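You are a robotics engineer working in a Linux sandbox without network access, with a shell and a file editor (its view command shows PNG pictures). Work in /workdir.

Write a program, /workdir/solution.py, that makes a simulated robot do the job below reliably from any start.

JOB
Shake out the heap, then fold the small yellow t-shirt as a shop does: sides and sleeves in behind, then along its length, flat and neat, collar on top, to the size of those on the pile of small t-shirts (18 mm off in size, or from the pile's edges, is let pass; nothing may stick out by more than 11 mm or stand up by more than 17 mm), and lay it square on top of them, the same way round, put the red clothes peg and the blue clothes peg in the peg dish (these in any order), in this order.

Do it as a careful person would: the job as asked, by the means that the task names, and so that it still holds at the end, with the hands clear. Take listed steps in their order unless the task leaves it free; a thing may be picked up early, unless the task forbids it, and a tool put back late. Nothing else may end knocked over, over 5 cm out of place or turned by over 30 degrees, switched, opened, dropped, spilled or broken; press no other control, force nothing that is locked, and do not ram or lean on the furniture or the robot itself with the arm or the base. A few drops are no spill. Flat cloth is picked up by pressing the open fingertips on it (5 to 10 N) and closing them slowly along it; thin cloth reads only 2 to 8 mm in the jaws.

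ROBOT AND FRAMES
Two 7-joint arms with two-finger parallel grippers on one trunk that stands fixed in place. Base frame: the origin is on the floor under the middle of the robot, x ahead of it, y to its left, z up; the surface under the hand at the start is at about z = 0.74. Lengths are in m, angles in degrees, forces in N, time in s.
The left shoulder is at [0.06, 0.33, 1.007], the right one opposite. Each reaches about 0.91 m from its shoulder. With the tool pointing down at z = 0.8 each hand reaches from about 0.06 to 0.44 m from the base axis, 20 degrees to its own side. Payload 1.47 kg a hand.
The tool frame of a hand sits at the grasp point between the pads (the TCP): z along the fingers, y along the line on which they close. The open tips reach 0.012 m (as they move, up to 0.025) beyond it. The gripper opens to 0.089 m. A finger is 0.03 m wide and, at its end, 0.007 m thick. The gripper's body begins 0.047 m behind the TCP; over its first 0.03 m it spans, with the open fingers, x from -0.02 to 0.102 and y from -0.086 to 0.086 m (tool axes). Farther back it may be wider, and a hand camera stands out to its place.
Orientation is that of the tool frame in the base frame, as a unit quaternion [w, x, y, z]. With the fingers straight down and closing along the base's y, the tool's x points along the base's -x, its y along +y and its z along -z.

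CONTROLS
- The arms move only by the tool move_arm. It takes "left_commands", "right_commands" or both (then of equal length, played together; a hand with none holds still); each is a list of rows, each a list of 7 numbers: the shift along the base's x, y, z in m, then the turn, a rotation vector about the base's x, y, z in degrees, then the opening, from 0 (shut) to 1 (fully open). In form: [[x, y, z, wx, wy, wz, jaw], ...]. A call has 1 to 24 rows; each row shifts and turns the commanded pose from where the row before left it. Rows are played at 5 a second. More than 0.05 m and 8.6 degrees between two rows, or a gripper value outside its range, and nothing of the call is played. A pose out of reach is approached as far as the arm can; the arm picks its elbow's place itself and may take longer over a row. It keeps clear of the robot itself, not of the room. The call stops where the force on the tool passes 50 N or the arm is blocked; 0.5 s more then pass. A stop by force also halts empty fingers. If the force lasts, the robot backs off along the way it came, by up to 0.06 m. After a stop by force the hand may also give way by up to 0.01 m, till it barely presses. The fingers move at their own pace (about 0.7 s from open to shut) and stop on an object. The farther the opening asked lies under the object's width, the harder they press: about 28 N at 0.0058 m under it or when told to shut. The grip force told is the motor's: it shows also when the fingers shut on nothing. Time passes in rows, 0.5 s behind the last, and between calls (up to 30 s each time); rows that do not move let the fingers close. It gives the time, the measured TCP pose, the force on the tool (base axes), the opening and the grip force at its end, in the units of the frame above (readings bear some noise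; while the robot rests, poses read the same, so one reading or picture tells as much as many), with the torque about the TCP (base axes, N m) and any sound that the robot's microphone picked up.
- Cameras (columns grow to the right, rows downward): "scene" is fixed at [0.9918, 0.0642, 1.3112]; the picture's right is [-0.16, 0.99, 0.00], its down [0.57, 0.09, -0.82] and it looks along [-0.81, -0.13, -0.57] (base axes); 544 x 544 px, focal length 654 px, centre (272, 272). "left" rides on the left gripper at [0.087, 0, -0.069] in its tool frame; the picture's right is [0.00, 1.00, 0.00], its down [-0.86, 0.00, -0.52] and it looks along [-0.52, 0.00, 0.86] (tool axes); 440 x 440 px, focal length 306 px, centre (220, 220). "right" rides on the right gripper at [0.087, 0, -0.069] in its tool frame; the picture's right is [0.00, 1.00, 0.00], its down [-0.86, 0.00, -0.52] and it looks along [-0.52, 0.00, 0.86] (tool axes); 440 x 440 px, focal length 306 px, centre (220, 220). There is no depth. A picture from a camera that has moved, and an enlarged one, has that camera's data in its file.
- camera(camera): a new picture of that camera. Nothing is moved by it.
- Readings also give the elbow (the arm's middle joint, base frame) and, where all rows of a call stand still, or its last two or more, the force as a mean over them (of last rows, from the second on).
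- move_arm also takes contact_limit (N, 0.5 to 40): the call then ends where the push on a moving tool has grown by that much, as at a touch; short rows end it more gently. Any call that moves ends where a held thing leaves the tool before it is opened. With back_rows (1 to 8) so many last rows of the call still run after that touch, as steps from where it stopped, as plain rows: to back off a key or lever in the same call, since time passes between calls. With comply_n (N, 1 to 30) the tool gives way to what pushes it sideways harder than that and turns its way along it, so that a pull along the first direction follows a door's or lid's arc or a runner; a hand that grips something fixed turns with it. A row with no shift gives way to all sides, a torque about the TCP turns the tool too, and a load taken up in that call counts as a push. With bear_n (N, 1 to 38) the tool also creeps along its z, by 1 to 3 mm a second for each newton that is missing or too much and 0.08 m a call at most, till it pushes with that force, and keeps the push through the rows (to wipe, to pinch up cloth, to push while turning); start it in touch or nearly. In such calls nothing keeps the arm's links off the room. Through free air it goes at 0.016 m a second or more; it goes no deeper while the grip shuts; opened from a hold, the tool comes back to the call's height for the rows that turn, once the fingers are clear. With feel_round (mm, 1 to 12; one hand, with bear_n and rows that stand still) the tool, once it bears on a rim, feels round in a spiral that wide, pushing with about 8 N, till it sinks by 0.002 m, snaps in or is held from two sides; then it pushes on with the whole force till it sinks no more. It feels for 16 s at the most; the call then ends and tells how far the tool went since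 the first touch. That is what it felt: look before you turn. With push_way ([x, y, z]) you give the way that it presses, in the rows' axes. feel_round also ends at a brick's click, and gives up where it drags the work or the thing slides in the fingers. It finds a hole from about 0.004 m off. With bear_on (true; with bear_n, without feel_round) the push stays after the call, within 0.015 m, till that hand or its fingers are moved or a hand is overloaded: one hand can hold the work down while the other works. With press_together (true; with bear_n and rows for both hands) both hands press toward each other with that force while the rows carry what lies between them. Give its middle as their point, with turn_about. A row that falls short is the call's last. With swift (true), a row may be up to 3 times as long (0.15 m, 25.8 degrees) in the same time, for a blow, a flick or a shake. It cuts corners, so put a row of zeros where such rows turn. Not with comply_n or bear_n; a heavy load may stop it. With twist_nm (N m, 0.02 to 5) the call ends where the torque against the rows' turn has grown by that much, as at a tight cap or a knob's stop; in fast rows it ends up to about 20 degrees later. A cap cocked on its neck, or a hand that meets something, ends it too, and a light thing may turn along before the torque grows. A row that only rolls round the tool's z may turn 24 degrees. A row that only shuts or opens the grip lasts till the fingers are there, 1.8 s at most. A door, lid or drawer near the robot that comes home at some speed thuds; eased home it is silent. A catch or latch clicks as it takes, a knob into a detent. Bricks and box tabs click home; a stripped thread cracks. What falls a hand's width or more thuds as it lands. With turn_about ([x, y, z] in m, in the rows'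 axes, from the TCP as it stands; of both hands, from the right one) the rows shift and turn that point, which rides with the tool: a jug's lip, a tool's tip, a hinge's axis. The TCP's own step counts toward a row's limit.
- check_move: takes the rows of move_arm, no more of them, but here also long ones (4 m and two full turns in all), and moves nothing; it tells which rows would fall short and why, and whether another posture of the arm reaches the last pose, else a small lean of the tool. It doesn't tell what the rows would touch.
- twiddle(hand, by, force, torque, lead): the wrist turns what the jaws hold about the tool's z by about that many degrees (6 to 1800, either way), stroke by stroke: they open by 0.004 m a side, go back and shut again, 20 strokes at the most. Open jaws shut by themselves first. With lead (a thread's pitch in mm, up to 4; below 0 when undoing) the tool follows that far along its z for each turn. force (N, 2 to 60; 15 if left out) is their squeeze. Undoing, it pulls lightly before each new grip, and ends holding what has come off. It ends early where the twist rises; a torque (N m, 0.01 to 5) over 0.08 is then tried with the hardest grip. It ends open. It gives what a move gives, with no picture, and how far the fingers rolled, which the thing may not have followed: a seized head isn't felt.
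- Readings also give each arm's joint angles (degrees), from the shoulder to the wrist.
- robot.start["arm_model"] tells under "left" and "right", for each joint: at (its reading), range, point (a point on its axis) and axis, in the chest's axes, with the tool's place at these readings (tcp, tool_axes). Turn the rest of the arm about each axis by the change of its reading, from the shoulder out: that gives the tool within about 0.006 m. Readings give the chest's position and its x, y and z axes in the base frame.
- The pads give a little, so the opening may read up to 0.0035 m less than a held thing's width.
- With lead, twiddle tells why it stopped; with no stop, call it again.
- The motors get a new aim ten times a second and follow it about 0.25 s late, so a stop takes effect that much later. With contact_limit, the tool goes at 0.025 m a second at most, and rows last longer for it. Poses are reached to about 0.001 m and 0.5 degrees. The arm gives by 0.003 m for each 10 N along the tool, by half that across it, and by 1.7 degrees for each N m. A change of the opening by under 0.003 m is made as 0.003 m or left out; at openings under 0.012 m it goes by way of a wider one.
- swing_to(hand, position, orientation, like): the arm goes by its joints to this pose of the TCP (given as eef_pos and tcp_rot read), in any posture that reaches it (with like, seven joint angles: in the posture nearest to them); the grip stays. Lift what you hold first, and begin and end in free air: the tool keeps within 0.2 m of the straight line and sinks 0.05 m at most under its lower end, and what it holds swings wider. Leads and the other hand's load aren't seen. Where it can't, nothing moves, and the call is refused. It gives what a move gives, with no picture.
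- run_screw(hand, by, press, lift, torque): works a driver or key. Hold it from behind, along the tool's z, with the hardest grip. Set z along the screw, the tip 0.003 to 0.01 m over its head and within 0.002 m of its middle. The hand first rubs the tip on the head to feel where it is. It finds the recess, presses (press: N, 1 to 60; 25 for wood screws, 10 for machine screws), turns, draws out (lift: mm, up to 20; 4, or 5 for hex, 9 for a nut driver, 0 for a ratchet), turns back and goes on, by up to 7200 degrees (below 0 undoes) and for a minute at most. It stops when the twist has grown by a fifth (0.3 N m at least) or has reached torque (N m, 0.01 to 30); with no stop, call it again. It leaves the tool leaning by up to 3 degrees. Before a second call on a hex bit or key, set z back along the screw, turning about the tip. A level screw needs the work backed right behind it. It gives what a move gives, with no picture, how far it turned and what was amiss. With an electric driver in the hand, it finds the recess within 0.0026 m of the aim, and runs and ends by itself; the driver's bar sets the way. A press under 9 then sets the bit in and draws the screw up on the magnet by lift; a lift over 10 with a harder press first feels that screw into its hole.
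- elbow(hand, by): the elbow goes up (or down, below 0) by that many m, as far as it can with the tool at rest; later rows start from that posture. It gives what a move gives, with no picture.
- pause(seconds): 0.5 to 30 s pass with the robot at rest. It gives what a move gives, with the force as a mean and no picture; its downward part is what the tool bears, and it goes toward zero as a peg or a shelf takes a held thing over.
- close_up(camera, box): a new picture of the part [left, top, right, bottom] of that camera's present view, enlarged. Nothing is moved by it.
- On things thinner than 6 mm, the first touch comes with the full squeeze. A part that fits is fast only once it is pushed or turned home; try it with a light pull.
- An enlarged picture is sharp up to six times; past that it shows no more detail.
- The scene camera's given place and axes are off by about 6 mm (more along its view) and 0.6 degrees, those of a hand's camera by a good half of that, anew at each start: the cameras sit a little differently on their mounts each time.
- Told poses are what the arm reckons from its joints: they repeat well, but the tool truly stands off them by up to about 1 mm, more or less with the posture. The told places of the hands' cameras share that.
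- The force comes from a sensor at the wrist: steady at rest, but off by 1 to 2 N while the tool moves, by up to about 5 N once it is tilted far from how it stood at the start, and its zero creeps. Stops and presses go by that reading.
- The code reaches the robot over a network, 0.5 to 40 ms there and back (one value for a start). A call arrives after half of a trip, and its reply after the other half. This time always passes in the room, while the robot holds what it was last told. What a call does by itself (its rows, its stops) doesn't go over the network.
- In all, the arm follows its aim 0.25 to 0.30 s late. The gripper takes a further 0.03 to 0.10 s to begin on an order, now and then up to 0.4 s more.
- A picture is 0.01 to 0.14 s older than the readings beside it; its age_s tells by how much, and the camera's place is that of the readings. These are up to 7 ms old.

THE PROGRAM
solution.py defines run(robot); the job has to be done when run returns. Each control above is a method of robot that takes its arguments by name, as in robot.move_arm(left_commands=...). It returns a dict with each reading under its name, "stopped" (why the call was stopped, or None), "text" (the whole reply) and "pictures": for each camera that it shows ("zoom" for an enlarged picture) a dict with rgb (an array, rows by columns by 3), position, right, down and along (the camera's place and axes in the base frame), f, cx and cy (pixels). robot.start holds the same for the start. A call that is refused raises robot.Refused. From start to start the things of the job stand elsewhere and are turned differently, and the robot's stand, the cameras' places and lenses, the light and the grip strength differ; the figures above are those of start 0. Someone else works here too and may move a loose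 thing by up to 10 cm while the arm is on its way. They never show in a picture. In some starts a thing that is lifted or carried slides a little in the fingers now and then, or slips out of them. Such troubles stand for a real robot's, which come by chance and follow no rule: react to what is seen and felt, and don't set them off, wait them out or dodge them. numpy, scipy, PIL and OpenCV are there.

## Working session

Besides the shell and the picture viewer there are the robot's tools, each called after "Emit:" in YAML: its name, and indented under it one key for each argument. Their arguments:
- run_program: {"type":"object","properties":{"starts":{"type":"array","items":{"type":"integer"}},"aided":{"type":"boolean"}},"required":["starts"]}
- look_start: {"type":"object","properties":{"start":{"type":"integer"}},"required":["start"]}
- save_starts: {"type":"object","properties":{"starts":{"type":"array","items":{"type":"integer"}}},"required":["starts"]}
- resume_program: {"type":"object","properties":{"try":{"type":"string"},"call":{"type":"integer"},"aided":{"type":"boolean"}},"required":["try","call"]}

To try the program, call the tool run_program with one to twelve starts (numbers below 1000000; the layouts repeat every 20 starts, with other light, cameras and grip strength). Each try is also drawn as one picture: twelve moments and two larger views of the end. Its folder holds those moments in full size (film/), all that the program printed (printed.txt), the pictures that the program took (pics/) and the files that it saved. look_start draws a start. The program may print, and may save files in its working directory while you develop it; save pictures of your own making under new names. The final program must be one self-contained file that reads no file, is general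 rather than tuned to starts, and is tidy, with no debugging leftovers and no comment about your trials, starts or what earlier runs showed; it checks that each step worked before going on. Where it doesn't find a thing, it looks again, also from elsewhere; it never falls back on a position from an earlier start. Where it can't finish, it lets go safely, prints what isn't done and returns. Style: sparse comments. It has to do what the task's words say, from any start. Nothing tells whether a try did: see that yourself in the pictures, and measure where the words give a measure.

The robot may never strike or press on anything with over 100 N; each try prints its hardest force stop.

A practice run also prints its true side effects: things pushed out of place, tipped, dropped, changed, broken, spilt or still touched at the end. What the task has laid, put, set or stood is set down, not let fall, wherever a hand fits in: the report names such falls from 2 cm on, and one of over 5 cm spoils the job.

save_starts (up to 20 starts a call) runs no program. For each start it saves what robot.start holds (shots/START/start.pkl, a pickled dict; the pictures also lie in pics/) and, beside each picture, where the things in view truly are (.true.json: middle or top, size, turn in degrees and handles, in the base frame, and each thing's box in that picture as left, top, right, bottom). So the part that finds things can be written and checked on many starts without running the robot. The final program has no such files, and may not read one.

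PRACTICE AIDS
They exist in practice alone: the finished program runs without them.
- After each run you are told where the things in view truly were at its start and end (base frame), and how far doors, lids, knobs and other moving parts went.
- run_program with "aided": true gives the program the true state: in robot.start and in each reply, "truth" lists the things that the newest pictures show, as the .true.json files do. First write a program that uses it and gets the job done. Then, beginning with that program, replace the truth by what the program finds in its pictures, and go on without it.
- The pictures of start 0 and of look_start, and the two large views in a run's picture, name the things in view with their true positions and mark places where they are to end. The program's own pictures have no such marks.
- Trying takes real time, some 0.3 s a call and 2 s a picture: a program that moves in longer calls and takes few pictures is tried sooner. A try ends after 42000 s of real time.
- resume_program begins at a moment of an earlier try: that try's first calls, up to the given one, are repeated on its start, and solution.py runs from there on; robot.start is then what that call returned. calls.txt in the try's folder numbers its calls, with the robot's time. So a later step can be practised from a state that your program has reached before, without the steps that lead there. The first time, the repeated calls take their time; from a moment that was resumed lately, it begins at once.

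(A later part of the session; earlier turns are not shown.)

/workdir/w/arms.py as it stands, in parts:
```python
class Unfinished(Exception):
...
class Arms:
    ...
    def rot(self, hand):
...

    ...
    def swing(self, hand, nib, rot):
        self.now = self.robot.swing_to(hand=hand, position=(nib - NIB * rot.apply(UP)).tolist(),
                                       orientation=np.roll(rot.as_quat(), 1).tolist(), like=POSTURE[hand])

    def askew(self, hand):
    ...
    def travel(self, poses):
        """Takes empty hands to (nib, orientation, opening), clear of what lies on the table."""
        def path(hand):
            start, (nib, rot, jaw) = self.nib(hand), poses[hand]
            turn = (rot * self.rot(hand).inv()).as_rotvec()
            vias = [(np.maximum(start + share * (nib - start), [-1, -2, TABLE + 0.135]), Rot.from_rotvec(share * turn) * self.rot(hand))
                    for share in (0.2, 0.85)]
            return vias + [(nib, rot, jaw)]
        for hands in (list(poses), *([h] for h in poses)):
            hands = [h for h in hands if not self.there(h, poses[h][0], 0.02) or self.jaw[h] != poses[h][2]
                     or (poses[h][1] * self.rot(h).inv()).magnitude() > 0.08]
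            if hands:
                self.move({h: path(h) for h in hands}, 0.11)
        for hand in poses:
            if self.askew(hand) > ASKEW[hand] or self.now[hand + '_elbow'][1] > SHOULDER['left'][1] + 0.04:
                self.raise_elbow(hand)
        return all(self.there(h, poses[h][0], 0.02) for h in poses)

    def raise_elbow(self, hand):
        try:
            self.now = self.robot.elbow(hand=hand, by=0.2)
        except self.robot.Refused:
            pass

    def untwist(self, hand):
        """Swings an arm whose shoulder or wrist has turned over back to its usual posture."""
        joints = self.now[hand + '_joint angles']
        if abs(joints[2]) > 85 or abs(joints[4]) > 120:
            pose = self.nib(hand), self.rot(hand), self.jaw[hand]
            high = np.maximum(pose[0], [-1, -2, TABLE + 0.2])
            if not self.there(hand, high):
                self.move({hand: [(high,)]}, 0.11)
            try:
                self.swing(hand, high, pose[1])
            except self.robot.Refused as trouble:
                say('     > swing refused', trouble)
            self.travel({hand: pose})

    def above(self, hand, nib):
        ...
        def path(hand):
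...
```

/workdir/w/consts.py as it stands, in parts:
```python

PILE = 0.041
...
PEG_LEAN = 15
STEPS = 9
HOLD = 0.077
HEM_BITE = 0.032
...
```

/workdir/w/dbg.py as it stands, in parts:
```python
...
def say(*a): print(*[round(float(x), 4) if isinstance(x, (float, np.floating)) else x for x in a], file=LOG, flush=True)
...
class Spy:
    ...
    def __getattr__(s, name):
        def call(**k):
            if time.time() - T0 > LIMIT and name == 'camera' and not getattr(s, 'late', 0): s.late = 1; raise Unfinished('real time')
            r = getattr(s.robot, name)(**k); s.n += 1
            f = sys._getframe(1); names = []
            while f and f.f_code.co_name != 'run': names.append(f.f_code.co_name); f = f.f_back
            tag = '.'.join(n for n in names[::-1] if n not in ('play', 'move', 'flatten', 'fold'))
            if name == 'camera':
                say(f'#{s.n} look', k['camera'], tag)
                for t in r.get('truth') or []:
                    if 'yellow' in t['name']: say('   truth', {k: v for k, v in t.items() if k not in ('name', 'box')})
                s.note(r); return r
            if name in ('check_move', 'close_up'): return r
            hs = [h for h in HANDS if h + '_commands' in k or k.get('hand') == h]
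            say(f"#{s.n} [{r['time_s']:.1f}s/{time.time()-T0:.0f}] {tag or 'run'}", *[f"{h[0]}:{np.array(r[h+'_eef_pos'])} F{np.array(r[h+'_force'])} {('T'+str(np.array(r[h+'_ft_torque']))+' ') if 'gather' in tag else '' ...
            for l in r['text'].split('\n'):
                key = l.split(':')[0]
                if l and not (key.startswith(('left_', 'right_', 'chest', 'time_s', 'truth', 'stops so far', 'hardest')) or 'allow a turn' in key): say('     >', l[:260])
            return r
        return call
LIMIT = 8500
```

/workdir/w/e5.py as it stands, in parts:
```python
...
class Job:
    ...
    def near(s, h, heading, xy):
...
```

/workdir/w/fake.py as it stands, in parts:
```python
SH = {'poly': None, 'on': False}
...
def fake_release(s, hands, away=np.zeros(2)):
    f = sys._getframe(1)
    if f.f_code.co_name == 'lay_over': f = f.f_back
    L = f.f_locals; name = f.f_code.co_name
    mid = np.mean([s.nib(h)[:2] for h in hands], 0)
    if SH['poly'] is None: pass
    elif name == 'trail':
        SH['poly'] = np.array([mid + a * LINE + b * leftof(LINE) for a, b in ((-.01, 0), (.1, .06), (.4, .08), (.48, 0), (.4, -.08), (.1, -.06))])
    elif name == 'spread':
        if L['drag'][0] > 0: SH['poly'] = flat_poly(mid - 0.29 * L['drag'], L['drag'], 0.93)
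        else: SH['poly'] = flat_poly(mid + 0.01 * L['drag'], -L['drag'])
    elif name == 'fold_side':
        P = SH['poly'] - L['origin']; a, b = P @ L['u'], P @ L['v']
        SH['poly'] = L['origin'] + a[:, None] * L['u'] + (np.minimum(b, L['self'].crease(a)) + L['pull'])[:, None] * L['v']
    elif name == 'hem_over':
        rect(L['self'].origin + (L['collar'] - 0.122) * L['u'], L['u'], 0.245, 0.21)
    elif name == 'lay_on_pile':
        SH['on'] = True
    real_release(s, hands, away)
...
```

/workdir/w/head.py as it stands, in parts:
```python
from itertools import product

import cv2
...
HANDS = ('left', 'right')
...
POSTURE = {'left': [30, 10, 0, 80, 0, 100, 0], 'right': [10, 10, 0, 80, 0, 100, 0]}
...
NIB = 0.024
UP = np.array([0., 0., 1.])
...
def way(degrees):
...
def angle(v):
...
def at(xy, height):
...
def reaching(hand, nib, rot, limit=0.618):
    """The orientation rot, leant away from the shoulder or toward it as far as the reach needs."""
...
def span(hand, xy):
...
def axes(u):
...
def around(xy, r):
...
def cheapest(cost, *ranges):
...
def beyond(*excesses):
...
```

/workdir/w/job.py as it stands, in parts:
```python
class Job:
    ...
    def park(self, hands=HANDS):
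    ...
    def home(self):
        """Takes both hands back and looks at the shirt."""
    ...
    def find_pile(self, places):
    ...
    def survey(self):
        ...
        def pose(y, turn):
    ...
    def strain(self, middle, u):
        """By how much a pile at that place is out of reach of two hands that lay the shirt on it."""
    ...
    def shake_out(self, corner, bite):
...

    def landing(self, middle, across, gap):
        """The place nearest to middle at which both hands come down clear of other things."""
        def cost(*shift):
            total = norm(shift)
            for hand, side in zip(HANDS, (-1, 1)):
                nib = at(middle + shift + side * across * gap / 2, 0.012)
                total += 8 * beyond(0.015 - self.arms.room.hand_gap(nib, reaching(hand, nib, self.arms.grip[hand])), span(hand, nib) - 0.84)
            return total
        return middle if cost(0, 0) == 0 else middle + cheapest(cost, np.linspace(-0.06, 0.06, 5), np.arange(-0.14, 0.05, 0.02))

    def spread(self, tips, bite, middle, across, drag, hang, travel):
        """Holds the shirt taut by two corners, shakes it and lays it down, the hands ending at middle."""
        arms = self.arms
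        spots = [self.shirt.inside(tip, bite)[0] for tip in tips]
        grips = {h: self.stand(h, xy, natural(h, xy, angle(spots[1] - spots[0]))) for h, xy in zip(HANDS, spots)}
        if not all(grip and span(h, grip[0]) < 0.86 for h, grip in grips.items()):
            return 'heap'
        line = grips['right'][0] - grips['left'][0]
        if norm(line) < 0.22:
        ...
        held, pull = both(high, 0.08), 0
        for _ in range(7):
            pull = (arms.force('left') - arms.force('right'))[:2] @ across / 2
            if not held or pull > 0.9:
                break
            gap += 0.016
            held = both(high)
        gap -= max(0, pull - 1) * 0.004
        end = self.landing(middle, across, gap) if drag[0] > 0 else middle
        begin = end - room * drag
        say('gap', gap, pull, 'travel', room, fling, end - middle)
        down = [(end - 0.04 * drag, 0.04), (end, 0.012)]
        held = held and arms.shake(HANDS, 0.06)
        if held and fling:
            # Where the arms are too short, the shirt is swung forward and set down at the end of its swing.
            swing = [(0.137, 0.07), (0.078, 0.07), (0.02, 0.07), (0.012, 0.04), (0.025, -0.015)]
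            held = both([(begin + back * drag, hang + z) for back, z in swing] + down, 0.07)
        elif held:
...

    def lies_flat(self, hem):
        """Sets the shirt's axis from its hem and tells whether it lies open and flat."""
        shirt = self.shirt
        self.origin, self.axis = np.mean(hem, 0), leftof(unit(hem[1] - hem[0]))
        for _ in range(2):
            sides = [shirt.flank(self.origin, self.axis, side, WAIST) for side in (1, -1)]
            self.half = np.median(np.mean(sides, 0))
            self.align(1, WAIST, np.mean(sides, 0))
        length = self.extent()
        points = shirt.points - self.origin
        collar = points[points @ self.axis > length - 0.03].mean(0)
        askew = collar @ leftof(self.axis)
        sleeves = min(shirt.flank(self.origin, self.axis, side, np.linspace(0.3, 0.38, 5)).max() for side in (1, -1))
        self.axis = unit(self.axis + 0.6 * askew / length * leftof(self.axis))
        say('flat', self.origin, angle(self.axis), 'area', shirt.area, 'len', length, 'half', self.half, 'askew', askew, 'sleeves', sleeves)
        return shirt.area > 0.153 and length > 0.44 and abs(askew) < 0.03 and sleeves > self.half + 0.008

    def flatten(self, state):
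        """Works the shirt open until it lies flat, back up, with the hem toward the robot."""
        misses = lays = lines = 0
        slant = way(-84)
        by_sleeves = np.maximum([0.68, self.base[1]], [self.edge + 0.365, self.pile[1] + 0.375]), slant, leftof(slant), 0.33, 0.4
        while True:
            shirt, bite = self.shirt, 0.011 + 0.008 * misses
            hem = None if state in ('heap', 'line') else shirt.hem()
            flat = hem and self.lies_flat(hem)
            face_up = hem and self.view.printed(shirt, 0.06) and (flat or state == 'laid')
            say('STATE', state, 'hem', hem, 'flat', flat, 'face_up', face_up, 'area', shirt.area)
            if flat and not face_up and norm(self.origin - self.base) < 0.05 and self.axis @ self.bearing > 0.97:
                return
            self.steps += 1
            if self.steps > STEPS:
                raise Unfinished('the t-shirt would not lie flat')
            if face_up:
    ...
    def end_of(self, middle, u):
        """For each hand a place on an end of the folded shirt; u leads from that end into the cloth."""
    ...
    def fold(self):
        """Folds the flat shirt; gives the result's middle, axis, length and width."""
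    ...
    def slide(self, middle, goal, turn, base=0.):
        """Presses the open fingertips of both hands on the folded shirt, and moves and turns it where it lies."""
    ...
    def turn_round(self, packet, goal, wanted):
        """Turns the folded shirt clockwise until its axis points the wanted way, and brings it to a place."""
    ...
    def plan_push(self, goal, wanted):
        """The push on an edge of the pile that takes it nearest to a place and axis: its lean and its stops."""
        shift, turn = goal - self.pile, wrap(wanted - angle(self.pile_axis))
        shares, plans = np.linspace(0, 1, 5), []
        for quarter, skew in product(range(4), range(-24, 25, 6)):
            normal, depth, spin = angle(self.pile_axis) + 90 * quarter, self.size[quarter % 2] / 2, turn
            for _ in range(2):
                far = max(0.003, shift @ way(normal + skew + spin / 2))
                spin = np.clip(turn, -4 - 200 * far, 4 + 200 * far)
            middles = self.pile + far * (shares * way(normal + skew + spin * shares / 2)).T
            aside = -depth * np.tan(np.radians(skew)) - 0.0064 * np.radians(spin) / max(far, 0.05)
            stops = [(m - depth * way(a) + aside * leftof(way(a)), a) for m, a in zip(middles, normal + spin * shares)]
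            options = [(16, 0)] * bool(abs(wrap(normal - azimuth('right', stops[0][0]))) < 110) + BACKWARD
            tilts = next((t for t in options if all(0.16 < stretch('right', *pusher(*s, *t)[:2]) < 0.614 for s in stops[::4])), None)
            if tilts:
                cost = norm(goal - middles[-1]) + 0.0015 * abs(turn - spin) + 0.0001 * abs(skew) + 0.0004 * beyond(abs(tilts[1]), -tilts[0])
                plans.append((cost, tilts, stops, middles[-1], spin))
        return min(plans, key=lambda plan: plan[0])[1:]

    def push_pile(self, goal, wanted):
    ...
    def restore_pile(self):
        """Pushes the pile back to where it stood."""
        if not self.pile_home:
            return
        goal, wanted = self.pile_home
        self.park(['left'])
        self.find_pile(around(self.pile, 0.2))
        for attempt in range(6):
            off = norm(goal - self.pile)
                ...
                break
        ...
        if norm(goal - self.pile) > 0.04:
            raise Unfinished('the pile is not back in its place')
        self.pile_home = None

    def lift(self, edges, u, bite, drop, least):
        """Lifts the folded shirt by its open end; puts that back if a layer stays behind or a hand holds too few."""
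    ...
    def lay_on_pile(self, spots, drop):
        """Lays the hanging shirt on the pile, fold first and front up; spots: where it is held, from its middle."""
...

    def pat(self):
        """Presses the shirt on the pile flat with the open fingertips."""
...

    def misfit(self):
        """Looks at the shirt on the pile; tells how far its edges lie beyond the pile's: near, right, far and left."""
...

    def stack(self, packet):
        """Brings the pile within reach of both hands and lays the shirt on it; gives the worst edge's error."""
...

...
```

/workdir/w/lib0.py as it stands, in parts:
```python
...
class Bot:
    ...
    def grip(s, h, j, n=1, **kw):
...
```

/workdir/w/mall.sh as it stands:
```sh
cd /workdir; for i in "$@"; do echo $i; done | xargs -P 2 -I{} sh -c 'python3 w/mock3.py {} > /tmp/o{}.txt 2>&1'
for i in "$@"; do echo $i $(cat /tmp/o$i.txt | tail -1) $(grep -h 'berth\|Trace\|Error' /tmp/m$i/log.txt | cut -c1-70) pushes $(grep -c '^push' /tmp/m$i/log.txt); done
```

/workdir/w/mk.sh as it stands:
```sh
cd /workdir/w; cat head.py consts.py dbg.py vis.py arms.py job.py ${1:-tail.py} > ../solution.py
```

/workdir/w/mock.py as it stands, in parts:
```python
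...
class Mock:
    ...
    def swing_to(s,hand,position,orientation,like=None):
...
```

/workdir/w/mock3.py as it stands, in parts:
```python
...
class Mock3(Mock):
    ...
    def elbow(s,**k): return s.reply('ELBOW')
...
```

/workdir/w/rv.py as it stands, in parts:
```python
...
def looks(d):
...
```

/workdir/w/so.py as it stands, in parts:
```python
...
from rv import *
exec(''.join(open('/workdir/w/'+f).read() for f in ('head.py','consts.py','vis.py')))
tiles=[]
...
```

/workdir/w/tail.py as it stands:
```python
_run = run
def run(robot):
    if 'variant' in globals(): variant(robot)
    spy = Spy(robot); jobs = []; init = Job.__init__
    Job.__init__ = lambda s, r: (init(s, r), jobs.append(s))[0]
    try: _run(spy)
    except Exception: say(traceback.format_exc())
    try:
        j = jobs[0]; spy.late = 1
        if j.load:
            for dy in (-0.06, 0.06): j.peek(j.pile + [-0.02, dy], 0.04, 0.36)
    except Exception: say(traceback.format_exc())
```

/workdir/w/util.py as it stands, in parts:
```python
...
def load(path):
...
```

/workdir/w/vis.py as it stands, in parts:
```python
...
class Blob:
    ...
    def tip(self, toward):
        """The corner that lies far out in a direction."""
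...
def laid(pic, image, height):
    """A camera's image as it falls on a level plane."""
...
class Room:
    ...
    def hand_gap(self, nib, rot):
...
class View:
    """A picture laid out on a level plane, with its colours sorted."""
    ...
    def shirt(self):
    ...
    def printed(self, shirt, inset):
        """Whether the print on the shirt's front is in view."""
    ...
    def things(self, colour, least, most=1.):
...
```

```bash
cd /workdir/w; for f in head consts vis arms job; do cp $f.py ${f}_v7.py; done; python3 - <<'E'
import re
def sub(f, old, new, n=1):
    s=open(f).read(); assert s.count(old)>=1, (f, old); assert n!=1 or s.count(old)==1, ('many', old); open(f,'w').write(s.replace(old,new))
s=open('job.py').read()
a=s.index('    def pat(self):'); b=s.index('    def misfit(self):'); s=s[:a]+s[b:]
a=s.index('    def landing(self'); b=s.index('    def spread(self')
s=s[:a]+'''    def landing(self, middle, across, gap):
        """The place and gap nearest to those asked for at which both hands come down clear of other things."""
        sides = {h: side * across / 2 for h, side in zip(HANDS, (-1, 1))}
        rots = {h: reaching(h, at(middle + gap * v, 0.012), self.arms.grip[h]) for h, v in sides.items()}

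        def cost(x, y, slack):
            nibs = {h: at(middle + [x, y] + (gap - slack) * v, 0.012) for h, v in sides.items()}
            return np.hypot(x, y) + 1.5 * slack + 8 * sum(
                beyond(0.015 - self.arms.room.hand_gap(nib, rots[h]), span(h, nib) - 0.84) for h, nib in nibs.items())
        *shift, slack = cheapest(cost, np.linspace(-0.06, 0.06, 5), np.linspace(-0.08, 0.04, 7), (0, 0.04, 0.08))
        return middle + shift, gap - slack

'''+s[b:]
a=s.index('    def stack(self'); b=s.index('    # Pegs')
s=s[:a]+'''    def settle(self):
        """Sets the shirt square on the pile; tells whether it then lies there neatly."""
        edges = self.misfit()
        for attempt in range(3):
            off, turn = (edges[2:] - edges[:2]) / 2 @ axes(self.pile_axis), self.load[1]
            if norm(off) < 0.006 + 0.002 * attempt and abs(turn) < 3 + attempt or norm(off) > 0.06:
                break
            self.slide(self.pile + off, self.pile, -turn, PILE)
            edges = self.misfit()
        bare = any(norm(top.centre - self.pile) < 0.17 for top in self.view.things('green', 0.004))
        say('SETTLED', np.abs(np.r_[edges, edges[:2] + edges[2:]]).max(), self.view.printed(self.shirt, 0.02), bare)
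        return np.abs(np.r_[edges, edges[:2] + edges[2:]]).max() < TOLERANCE and self.view.printed(self.shirt, 0.02) and not bare

    def stack(self, packet):
        """Brings the pile within reach of both hands and lays the shirt on it; tells whether it lies well."""
        self.find_pile(around(self.pile, 0.2))
        berth, beside = self.berth()
        packet = self.turn_round(packet, *beside)
        self.find_pile(around(self.pile, 0.2))
        for attempt in range(6):
            if self.strain(self.pile, self.pile_axis) < 0.008 + 0.005 * attempt and self.pile[0] > self.edge + 0.08:
                break
            self.push_pile(*berth)
        for bite, least in ((0.05, 0.003), (0.057, 0.003), (0.062, 0)):
            middle, u, length, _ = packet = self.packet(packet[0], angle(packet[1]))
            edges, drop = self.end_of(middle, -u), length - bite - 0.012
            if edges and length < 0.29 and self.lift(edges, -u, bite, drop, least):
                spots = {h: axes(u) @ (xy - middle) * [1, -1] - [bite - 0.008, 0] for h, xy in edges.items()}
                return self.lay_on_pile(spots, drop) and self.settle()
            self.park(['left'])
        return False

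    def unfold(self):
        """Shakes a badly folded shirt out again and clears the table for the next fold."""
        for miss in range(5):
            self.home()
            state = self.shake_out(self.shirt.tip(way(60 + 30 * miss)), 0.02)
            if state:
                self.load = None
                break
        self.restore_pile()
        self.home()
        return state or 'heap'

    def do_shirt(self):
        state = 'heap'
        while True:
            self.flatten(state)
            packet, lenient = self.fold(), self.arms.now['time_s'] > PATIENCE
            if packet and np.all(np.abs(packet[2:] - self.size + [0, 0.004]) < (0.04 if lenient else (0.021, 0.016))) \\
                    and self.stack(packet):
                return
            if self.arms.now['time_s'] > PATIENCE or self.steps >= STEPS - 2:
                raise Unfinished('the t-shirt does not lie neatly folded on the pile')
            say('REDO')
            self.steps += 1
            state = self.unfold()

'''+s[b:]
open('job.py','w').write(s)
sub('job.py', """        end = self.landing(middle, across, gap) if drag[0] > 0 else middle
""", """        end, gap = self.landing(middle, across, gap) if drag[0] > 0 else (middle, gap)
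""")
sub('job.py', "def lies_flat(self, hem):", "def lies_flat(self, hem, least):")
sub('job.py', "length > 0.44 and abs(askew)", "length > least and abs(askew)")
sub('job.py', "flat = hem and self.lies_flat(hem)", "flat = hem and self.lies_flat(hem, 0.465 if lays < 2 else 0.44)")
sub('job.py', """            raise Unfinished('the pile is not back in its place')
        self.pile_home = None
""", """            raise Unfinished('the pile is not back in its place')
""")
sub('job.py', """        return min(plans, key=lambda plan: plan[0])[1:]
""", """        if not plans:
            raise Unfinished('the pile is out of reach')
        return min(plans, key=lambda plan: plan[0])[1:]
""")
sub('consts.py', "STEPS = 9\n", "STEPS = 24\nPATIENCE = 720\nTOLERANCE = 0.016\n")
sub('arms.py', """        self.now = self.robot.swing_to(hand=hand, position=(nib - NIB * rot.apply(UP)).tolist(),
                                       orientation=np.roll(rot.as_quat(), 1).tolist(), like=POSTURE[hand])
""", """        with suppress(self.robot.Refused):
            self.now = self.robot.swing_to(hand=hand, position=(nib - NIB * rot.apply(UP)).tolist(),
                                           orientation=np.roll(rot.as_quat(), 1).tolist(), like=POSTURE[hand])
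""")
sub('arms.py', """                self.raise_elbow(hand)
""", """                with suppress(self.robot.Refused):
                    self.now = self.robot.elbow(hand=hand, by=0.2)
""")
sub('arms.py', """    def raise_elbow(self, hand):
        try:
            self.now = self.robot.elbow(hand=hand, by=0.2)
        except self.robot.Refused:
            pass

""", "")
sub('arms.py', """            try:
                self.swing(hand, high, pose[1])
            except self.robot.Refused as trouble:
                say('     > swing refused', trouble)
""", """            self.swing(hand, high, pose[1])
""")
sub('head.py', "from itertools import product\n", "from contextlib import suppress\nfrom itertools import product\n")
sub('dbg.py', "            r = getattr(s.robot, name)(**k); s.n += 1\n", """            try: r = getattr(s.robot, name)(**k); s.n += 1
            except s.robot.Refused as e: say('     > REFUSED', name, e); raise
""")
E
grep -n raise_elbow *.py | grep -v _v; cat mock3.py; grep -h "^pile" ../runs/027*/log.txt | awk '{print $(NF-1), $NF}' | sort | uniq -c | sort -rn | head -30
```

```text
ev.py:7:            if 'do_pegs.park' in last or 'raise_elbow' in last or re.search(r'\] (park|let_go)',last): continue
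import sys, os, json, numpy as np, cv2
sys.path.insert(0,'/workdir/w')
from mock import *
from util import project
class Free:
    def __init__(s,k): s.k=k; s.at=k.at; s.p,s.R,s.P,s.A=k.fk(k.at)
    def fk(s,q): return s.p,s.R,s.P,s.A
    def ik(s,p,R,q,n=0): s.p,s.R=p,R; return np.radians([20,0,0,90,0,90,0]),0
class Mock3(Mock):
    def gap(s): return 1 if len(sys.argv)<3 else Mock.gap(s)
    def elbow(s,**k): return s.reply('ELBOW')
    def __init__(s,i):
        Mock.__init__(s,i); s.k={h:Free(k) if len(sys.argv)<3 else k for h,k in s.k.items()}; s.things={}
        for cam in ('scene','left','right'):
            for t in json.load(open(f'/workdir/shots/{i}/pics/000_{cam}.true.json'))['things']:
                if 'centre' in t: s.things[t['name']]=t
        from lay import LAY
        s.things={k:v for k,v in LAY[i].items() if isinstance(v,dict)}; s.edge=LAY[i]['edge']; s.things['small folded green t-shirt']['size']=[0.2,0.223,0.02]
        s.start['truth']=[]; s.heap=np.array(s.things['small yellow t-shirt']['centre'])
        if 'small folded green t-shirt' not in s.things: s.things['small folded green t-shirt']=dict(centre=list(s.heap+[0,-0.35,0]),size=[.215,.244,.021],yaw=-85)
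    def move_arm(s,**k):
        f=sys._getframe(1); names={}
        while f: names[f.f_code.co_name]=f.f_locals; f=f.f_back
        if 'push_pile' in names and 'end' in names['push_pile'] and 'find_pile' not in names:
            L=names['push_pile']; t=s.things['small folded green t-shirt']; t['centre'][:2]=list(L['expected']); t['yaw']=sol.angle(L['self'].pile_axis)+L['spin']*(L['self'].pile is not L['expected'])-90
        if 'put_peg' in names and 'move' not in names and 'goal' in names['put_peg']:
            L=names['put_peg']; s.things[L['colour']+' clothes peg']['centre'][:2]=list(L['goal']); s.things[L['colour']+' clothes peg']['yaw']=sol.angle(L['u'])
        r=Mock.move_arm(s,**k)
        if 'put_peg' in names: r['right_width']=0.016
        return r
    def camera(s,camera):
        r=s.reply(); p,R,_,_=s.k[camera].fk(s.q[camera])
        pic=dict(position=p+R@[0.087,0,-0.069],right=R@[0,1,0],down=R@[-0.855,0,-0.519],along=R@[-0.519,0,0.855],f=306,cx=220,cy=220)
        im=np.zeros((440,440,3),'u1'); im[:]=(120,100,90)
        def poly(P,c):
            uv,z=project(pic,P)
            if (z>0.01).all(): cv2.fillPoly(im,[np.round((uv-0.5)*16).astype('i4')],c,cv2.LINE_AA,4)
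        e=s.edge
        for x in np.arange(e,1.3,0.2):
            for y in np.arange(-1.2,0.8,0.2): poly([[x,y,.74],[x+.21,y,.74],[x+.21,y+.21,.74],[x,y+.21,.74]],(185,140,98))
        for n,c,z in (('small folded green t-shirt',(70,120,85),.781),('peg dish',(20,90,95),.768),('red clothes peg',(170,30,25),.75),('blue clothes peg',(25,60,160),.75)):
            t=s.things.get(n)
            if not t: continue
            a=np.radians(t['yaw']); u=np.array([np.cos(a),np.sin(a)]); v=np.array([-u[1],u[0]])
            poly([[*(t['centre'][:2]+i*u*t['size'][0]/2+j*v*t['size'][1]/2),z] for i,j in ((1,1),(1,-1),(-1,-1),(-1,1))],c)
        if sol.SH['poly'] is None: poly([[*(s.heap[:2]+0.1*np.array([np.cos(t),np.sin(t)])),0.75] for t in np.arange(0,6.28,0.5)],(190,145,25))
        pic['rgb']=im; r['pictures']={camera:pic}; return r
os.makedirs('/tmp/m'+sys.argv[1],exist_ok=True); os.chdir('/tmp/m'+sys.argv[1]); sys.path.insert(0,'/workdir')
import solution as sol
if len(sys.argv)<3: sol.Arms.askew=lambda s,h:0
sol.run(Mock3(int(sys.argv[1])))
     10 [0.25 0.219]
      9 [0.248 0.216]
      7 [0.248 0.217]
      6 [0.255 0.222]
      6 [0.246 0.216]
      6 [0.243 0.211]
      2 [0.25 0.218]
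      1 [0.255 0.223]
      1 [0.249 0.217]
      1 [0.247 0.216]
      1 [0.245 0.214]
      1 [0.243 0.212]
```

```bash
cd /workdir; for r in runs/025* runs/027*; do echo $(basename $r) $(grep -h "^pile" $r/log.txt | awk '{print $(NF-1), $NF}' | uniq | tr '\n' ' '); done; cat w/lay.py; python3 - <<'E'
import json,glob
S=set()
for f in glob.glob('/workdir/shots/*/pics/*true*'):
    for t in json.load(open(f))['things']:
        if 'folded' in t['name'] and 'size' in t: S.add((int(f.split('/')[3])%20,t['name'],tuple(t['size'])))
for s in sorted(S): print(s)
E
```

```text
025_start700 [0.245 0.213]
025_start702 [0.248 0.217]
025_start703 [0.25 0.218] [0.25 0.217]
025_start704 [0.244 0.212] [0.243 0.212]
025_start705 [0.247 0.216] [0.247 0.217]
025_start707 [0.247 0.216]
025_start708 [0.248 0.216]
025_start710 [0.247 0.215]
025_start712 [0.247 0.214] [0.247 0.215]
025_start713 [0.25 0.219] [0.251 0.219]
025_start716 [0.247 0.215]
025_start718 [0.244 0.212]
027_start801 [0.248 0.216]
027_start805 [0.248 0.216]
027_start806 [0.248 0.216] [0.248 0.217]
027_start809 [0.25 0.218]
027_start810 [0.255 0.223] [0.255 0.222]
027_start811 [0.25 0.219]
027_start812 [0.248 0.217]
027_start814 [0.249 0.217]
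027_start815 [0.243 0.212] [0.243 0.211]
027_start816 [0.245 0.214]
027_start817 [0.25 0.218]
027_start819 [0.247 0.216] [0.246 0.216]
import glob, re, numpy as np
LAY={}
for d in sorted(glob.glob('/workdir/runs/019_*')+glob.glob('/workdir/runs/020_*')):
    n=int(d.split('start')[1])%20; t=open(d+'/log.txt').read()
    LAY[n]=eval(t.split('ALL ')[1].split('\n')[0]); LAY[n]['dir']=d; LAY[n]['edge']=float(re.search(r'^edge (\S+)',t,re.M).group(1))
def rect(t):
    c=np.array(t['centre'][:2]); a=np.radians(t['yaw']); u=np.array([np.cos(a),np.sin(a)]); v=np.array([-u[1],u[0]])
    return np.array([c+i*u*t['size'][0]/2+j*v*t['size'][1]/2 for i,j in ((1,1),(1,-1),(-1,-1),(-1,1))])
if __name__=='__main__':
    for n,L in LAY.items():
        f=lambda k:(np.round(L[k]['centre'][:2],2).tolist(),L[k].get('yaw')) if k in L else None
        print(n,'edge',L['edge'],'heap',f('small yellow t-shirt')[0],'pile',f('small folded green t-shirt'),'dish',f('peg dish'),'hamper',f('small linen hamper'),[k for k in L if not re.search('t-shirt|peg|hamper|patch|dir|edge',k)])
(2, 'small folded blue t-shirt', (0.215, 0.244, 0.021))
(2, 'small folded green t-shirt', (0.215, 0.244, 0.021))
(4, 'small folded blue t-shirt', (0.215, 0.244, 0.021))
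(4, 'small folded green t-shirt', (0.215, 0.244, 0.021))
```

```bash
cd /workdir; cat > w/cal.py <<'E'
import sys; sys.path.insert(0,'/workdir/w')
from rv import *
exec(''.join(open('/workdir/w/'+f).read() for f in ('head.py','consts.py','vis.py')))
R=[]
for d in sys.argv[1:]:
    d='/workdir/runs/'+d
    L=open(d+'/log.txt').read().split('\n'); ls=looks(d)
    idx=[int(re.match(r'#(\d+)',l)[1]) for l in L if re.match(r'#\d+ look right survey.peek',l) or re.match(r'#\d+ look right (survey.)?(<listcomp>.)?peek$',l)]
    views=[View(load(next(l[0] for l in ls if l[1]==n))) for n in idx[:2]]
    size=[float(x) for x in next(l for l in L if l.startswith('pile')).split('[')[-1].strip(']').split()]
    grains = []
    for view in views:
        grey = np.log(np.asarray(view.pic['rgb'], 'f4')[..., 1:].mean(2) + 8)
        grains.append(cv2.GaussianBlur(grey, (0, 0), 1) - cv2.GaussianBlur(grey, (0, 0), 3))
        grains[-1][3 * len(grey) // 4:] = 0
    heights, match = np.arange(-0.03, 0.13, 0.005), []
    for height in heights:
        a, b = (laid(view.pic, grain, height) for view, grain in zip(views, grains))
        match.append(cv2.GaussianBlur(a * b, (0, 0), 6) / (cv2.GaussianBlur(a * a + b * b, (0, 0), 6) / 2 + 2e-5))
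    sure, height = np.max(match, 0) > 0.55, heights[np.argmax(match, 0)]
    med=np.median(height[sure]); near=sure&(np.abs(height-med)<0.011)
    h0=height[near].mean()
    print(d[-12:],size,round(med,4),round(h0,4),sure.sum(),near.sum(),(np.array(size)-(0.025,0.016))*(0.4-h0)/0.4+(0.025,0.016))
    R.append((size[0],size[1],h0))
R=np.array(R); print(np.corrcoef(R.T), np.polyfit(R[:,2],R[:,0],1), np.polyfit(R[:,2],R[:,1],1))
E
grep look runs/027_start806/log.txt | head -5; python3 w/cal.py $(cd runs; ls -d 025_* 027_*)
```

```text
#4 look right survey.find.peek.look
#6 look right survey.find.peek.look
#8 look right survey.peek.look
#10 look right survey.peek.look
#12 look right survey.find_pile.find.peek.look
025_start700 [0.245, 0.213] -0.005 -0.0078 63961 53207 [0.24929802 0.21684868]
025_start702 [0.248, 0.217] 0.0 -0.0005 60104 52244 [0.24825515 0.21722997]
025_start703 [0.25, 0.218] 0.0 0.0008 66755 53746 [0.24955656 0.21760189]
025_start704 [0.244, 0.212] -0.005 -0.0045 67891 53084 [0.24648445 0.21422353]
025_start705 [0.247, 0.216] 0.01 0.0082 61768 51224 [0.24245157 0.21190231]
025_start707 [0.247, 0.216] -0.005 -0.0043 65712 55640 [0.24938453 0.21814823]
025_start708 [0.248, 0.216] 0.0 0.0005 59567 50843 [0.24769829 0.21572941]
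025_start710 [0.247, 0.215] -0.005 -0.0035 69781 54059 [0.24896861 0.21676466]
025_start712 [0.247, 0.214] 0.0 -0.0024 59131 44253 [0.24832056 0.2151778 ]
025_start713 [0.25, 0.219] 0.005 0.0052 58917 51374 [0.24706958 0.21635611]
025_start716 [0.247, 0.215] -0.005 -0.0052 60616 46095 [0.24987939 0.21758107]
025_start718 [0.244, 0.212] -0.005 -0.0055 59378 46798 [0.24700594 0.21469025]
027_start801 [0.248, 0.216] -0.01 -0.0102 68739 55929 [0.25369048 0.22110357]
027_start805 [0.248, 0.216] 0.005 0.0039 63088 50572 [0.24583061 0.21405436]
027_start806 [0.248, 0.216] 0.0 0.001 60493 44676 [0.24741793 0.21547796]
027_start809 [0.25, 0.218] 0.005 0.0065 61199 48059 [0.2463483  0.21472158]
027_start810 [0.255, 0.223] 0.025 0.0233 61649 51472 [0.24162415 0.21096173]
027_start811 [0.25, 0.219] 0.0 -0.0021 63567 46023 [0.25116526 0.22005132]
027_start812 [0.248, 0.217] 0.0 -0.0006 59491 43227 [0.24831482 0.21728376]
027_start814 [0.249, 0.217] -0.005 -0.0042 64218 54206 [0.2513676 0.2191245]
027_start815 [0.243, 0.212] -0.02 -0.02 65066 46527 [0.25391968 0.22181769]
027_start816 [0.245, 0.214] -0.015 -0.0157 60860 45916 [0.25361205 0.22175084]
027_start817 [0.25, 0.218] 0.0 0.0021 59050 49552 [0.24880938 0.21693108]
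027_start819 [0.247, 0.216] 0.005 0.0029 60366 44942 [0.24538058 0.21454106]
[[1.         0.97538462 0.79407782]
 [0.97538462 1.         0.76611681]
 [0.79407782 0.76611681 1.        ]] [0.24124131 0.24803017] [0.23274674 0.21635217]
```

```bash
cd /workdir; python3 - <<'E'
s=open('w/fake.py').read()
s=s.replace("    elif name == 'trail':\n","    elif name == 'trail':\n        SH['on'] = False\n")
s+='''
_printed = View.printed
def printed(s, shirt, inset):
    if SH['on'] and sys._getframe(1).f_code.co_name == 'settle':
        SH['n'] = SH.get('n', 0) + 1
        return SH['n'] > 2
    return _printed(s, shirt, inset)
View.printed = printed
_things = View.things
View.things = lambda s, c, *a: [] if sys._getframe(1).f_code.co_name == 'settle' else _things(s, c, *a)
TOLERANCE = 0.03
'''
open('w/fake.py','w').write(s)
E
sed -i 's/^LIMIT = 8500/LIMIT = 14500/' w/dbg.py
sh w/mk.sh "fake.py tail.py"; time sh w/mall.sh 0 2 5 14; grep -h "^STATE\|^REDO\|^SETTLED\|^RESULT\|^gap\|^packet\|^flat" /tmp/m5/log.txt | cut -c1-170; tail -3 /tmp/m5/log.txt
```

```text
0 Done. berth [ 0.465 -0.46 ] 20 [ 0.655 -0.12 ] 20 0.0026 berth [ 0.465 -0.46 ] 20 [ 0.655 -0.12 ] 20 0.0026 pushes 6
2 Done. berth [ 0.413 -0.48 ] 15 [ 0.61 -0.18] 10 0.0045 berth [ 0.413 -0.48 ] 15 [ 0.61 -0.18] 10 0.0045 pushes 6
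5 Done. berth [ 0.519 -0.45 ] 30 [ 0.564 -0.15 ] 30 0.0196 berth [ 0.519 -0.45 ] 30 [ 0.564 -0.15 ] 30 0.0196 pushes 6
14 Done. berth [ 0.412 -0.46 ] 5 [ 0.655 -0.12 ] 0 0.0041 berth [ 0.412 -0.46 ] 5 [ 0.655 -0.12 ] 0 0.0041 pushes 6
STATE heap hem None flat None face_up None area 0.0305
STATE line hem None flat None face_up None area 0.056
gap 0.522 0.0 travel 0.4 False [ 0.06 -0.06]
flat [ 0.54 -0.33] 5.9043 area 0.1571 len 0.4293 half 0.1733 askew -0.0009 sleeves 0.2301
STATE spread hem [array([ 0.522, -0.158]), array([ 0.558, -0.502])] flat False face_up False area 0.1571
gap 0.4038 0.0 travel 0.38 True [0. 0.]
flat [ 0.438 -0.24 ] -0.0227 area 0.168 len 0.46 half 0.172 askew -0.0003 sleeves 0.23
STATE laid hem [array([ 0.438, -0.068]), array([ 0.438, -0.412])] flat False face_up False area 0.168
gap 0.5207 0.0 travel 0.4 False [ 0.03 -0.04]
flat [ 0.51 -0.31] 5.9043 area 0.1571 len 0.4293 half 0.1733 askew -0.0009 sleeves 0.2301
STATE again hem [array([ 0.492, -0.138]), array([ 0.528, -0.482])] flat False face_up False area 0.1571
gap 0.4038 0.0 travel 0.38 True [0. 0.]
flat [ 0.438 -0.24 ] -0.0227 area 0.168 len 0.46 half 0.172 askew -0.0003 sleeves 0.23
STATE laid hem [array([ 0.438, -0.068]), array([ 0.438, -0.412])] flat True face_up False area 0.168
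packet [ 0.629 -0.215] -0.0 0.246 0.21
packet [ 0.564 -0.183] -75.0601 0.2454 0.2123
packet [ 0.564 -0.15 ] -150.3482 0.2454 0.2108
packet [ 0.564 -0.15 ] -150.3482 0.2454 0.2108
packet [ 0.524 -0.448] 29.8468 0.2274 0.2036
RESULT [-0.011 -0.007 -0.011 -0.007] (array([ 0., -0.]), np.float64(-0.17895626090387395)) [0.227 0.204]
SETTLED 0.0222 False False
REDO
STATE line hem None flat None face_up None area 0.056
gap 0.522 0.0 travel 0.4 False [ 0.06 -0.06]
flat [ 0.54 -0.33] 5.9043 area 0.1571 len 0.4293 half 0.1733 askew -0.0009 sleeves 0.2301
STATE spread hem [array([ 0.522, -0.158]), array([ 0.558, -0.502])] flat False face_up False area 0.1571
gap 0.4038 0.0 travel 0.38 True [0. 0.]
flat [ 0.438 -0.24 ] -0.0227 area 0.168 len 0.46 half 0.172 askew -0.0003 sleeves 0.23
STATE laid hem [array([ 0.438, -0.068]), array([ 0.438, -0.412])] flat False face_up False area 0.168
gap 0.5207 0.0 travel 0.4 False [ 0.03 -0.04]
flat [ 0.51 -0.31] 5.9043 area 0.1571 len 0.4293 half 0.1733 askew -0.0009 sleeves 0.2301
STATE again hem [array([ 0.492, -0.138]), array([ 0.528, -0.482])] flat False face_up False area 0.1571
gap 0.4038 0.0 travel 0.38 True [0. 0.]
flat [ 0.438 -0.24 ] -0.0227 area 0.168 len 0.46 half 0.172 askew -0.0003 sleeves 0.23
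STATE laid hem [array([ 0.438, -0.068]), array([ 0.438, -0.412])] flat True face_up False area 0.168
packet [ 0.629 -0.215] 0.0 0.246 0.21
packet [ 0.564 -0.183] -75.0601 0.2454 0.2123
packet [ 0.564 -0.15 ] -150.3482 0.2454 0.2108
packet [ 0.564 -0.15 ] -150.3482 0.2454 0.2108
packet [ 0.525 -0.448] 30.1476 0.2268 0.2039
RESULT [-0.011 -0.007 -0.012 -0.007] (array([0., 0.]), np.float64(0.08217875864892221)) [0.227 0.204]
SETTLED 0.0228 True False
packet [ 0.525 -0.448] 30.1476 0.2268 0.2039
packet [ 0.599 -0.625] 3.1023 0.2273 0.2033
packet [ 0.609 -0.649] 3.1935 0.2274 0.2032
#370 look right peek.look
#371 [478.8s/18] peek.travel r:[ 0.548 -0.629  1.036] F[0. 0. 0.] w0.089 J[20  0  0 90  0 90  0]
#372 look right peek.look
real	0m33.965s
user	1m2.640s
sys	0m2.534s
```

```bash
cd /workdir/w; python3 - <<'E'
s=open('job.py').read()
a=s.index('    def unfold(self'); b=s.index('    def do_shirt')
s=s[:a]+'''    def unfold(self):
        """Shakes a badly folded shirt out again and clears the table for the next fold."""
        for miss in range(6):
            self.home()
            state = self.shake_out(self.shirt.tip(way(60 + 30 * miss)), 0.02)
            if state:
                self.load = None
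            if state == 'line':
                self.restore_pile()
                return self.home()
        raise Unfinished('the t-shirt is badly folded and could not be taken up again')

'''+s[b:]
s=s.replace("""            self.steps += 1
            state = self.unfold()
""","""            self.unfold()
            state = 'line'
""")
open('job.py','w').write(s)
E
cat > clean.py <<'E'
import re
t=[open('/workdir/w/'+f).read().strip('\n') for f in ('head.py','consts.py','vis.py','arms.py','job.py')]
s='\n\n\n'.join(t)+'\n'
s=''.join(l for l in s.splitlines(True) if not re.match(r'\s*say\(',l))
assert 'say' not in s
open('/workdir/solution.py','w').write(s)
E
python3 clean.py; python3 -m pyflakes ../solution.py; python3 -m pycodestyle --max-line-length=140 ../solution.py | head; python3 -c "import ast;ast.parse(open('/workdir/solution.py').read())"; awk 'length>130' ../solution.py | wc -l; wc -l ../solution.py; sed -n '/def do_shirt/,/# Pegs/p' ../solution.py
```

```text
14
1272 ../solution.py
    def do_shirt(self):
        state = 'heap'
        while True:
            self.flatten(state)
            packet, lenient = self.fold(), self.arms.now['time_s'] > PATIENCE
            if packet and np.all(np.abs(packet[2:] - self.size + [0, 0.004]) < (0.04 if lenient else (0.021, 0.016))) \
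                    and self.stack(packet):
                return
            if self.arms.now['time_s'] > PATIENCE or self.steps >= STEPS - 2:
                raise Unfinished('the t-shirt does not lie neatly folded on the pile')
            self.unfold()
            state = 'line'
    # Pegs
python3.13: No module named pyflakes
python3.13: No module named pycodestyle
```

```bash
cd /workdir/w; python3 - <<'E'
s=open('job.py').read()
old="""            return np.hypot(x, y) + 1.5 * slack + 8 * sum(
"""
new="""            return np.hypot(x, y) + 1.5 * slack + 8 * beyond(self.edge + 0.335 - middle[0] - x) + 8 * sum(
"""
assert old in s
open('job.py','w').write(s.replace(old,new))
E
cd /workdir; sh w/mk.sh "fake.py tail.py"; sh w/mall.sh 12 17; grep -h "^gap" /tmp/m12/log.txt /tmp/m17/log.txt | sort | uniq -c; sh w/mk.sh "tail.py"; python3 -c "import ast;ast.parse(open('/workdir/solution.py').read())"; grep -n "^LIMIT\|fake\|dev_shirt" solution.py
```

```text
12 Done. berth [ 0.519 -0.45 ] 30 [ 0.639 -0.15 ] 10 0.0088 berth [ 0.519 -0.45 ] 30 [ 0.639 -0.15 ] 10 0.0088 pushes 6
17 Done. berth [ 0.426 -0.46 ] 10 [ 0.655 -0.12 ] 10 0.0029 berth [ 0.411 -0.46 ] 5 [ 0.655 -0.12 ] 0 0.0044 pushes 6
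      2 gap 0.4018 0.0 travel 0.43 False [0. 0.]
      2 gap 0.4019 0.0 travel 0.43 False [0. 0.]
      4 gap 0.4038 0.0 travel 0.4 True [0. 0.]
      2 gap 0.5171 0.0 travel 0.4 False [0. 0.]
      2 gap 0.5213 0.0 travel 0.4 False [0.06 0.  ]
      2 gap 0.522 0.0 travel 0.4 False [0. 0.]
      2 gap 0.522 0.0 travel 0.4 False [0.06 0.  ]
197:LIMIT = 14500
```

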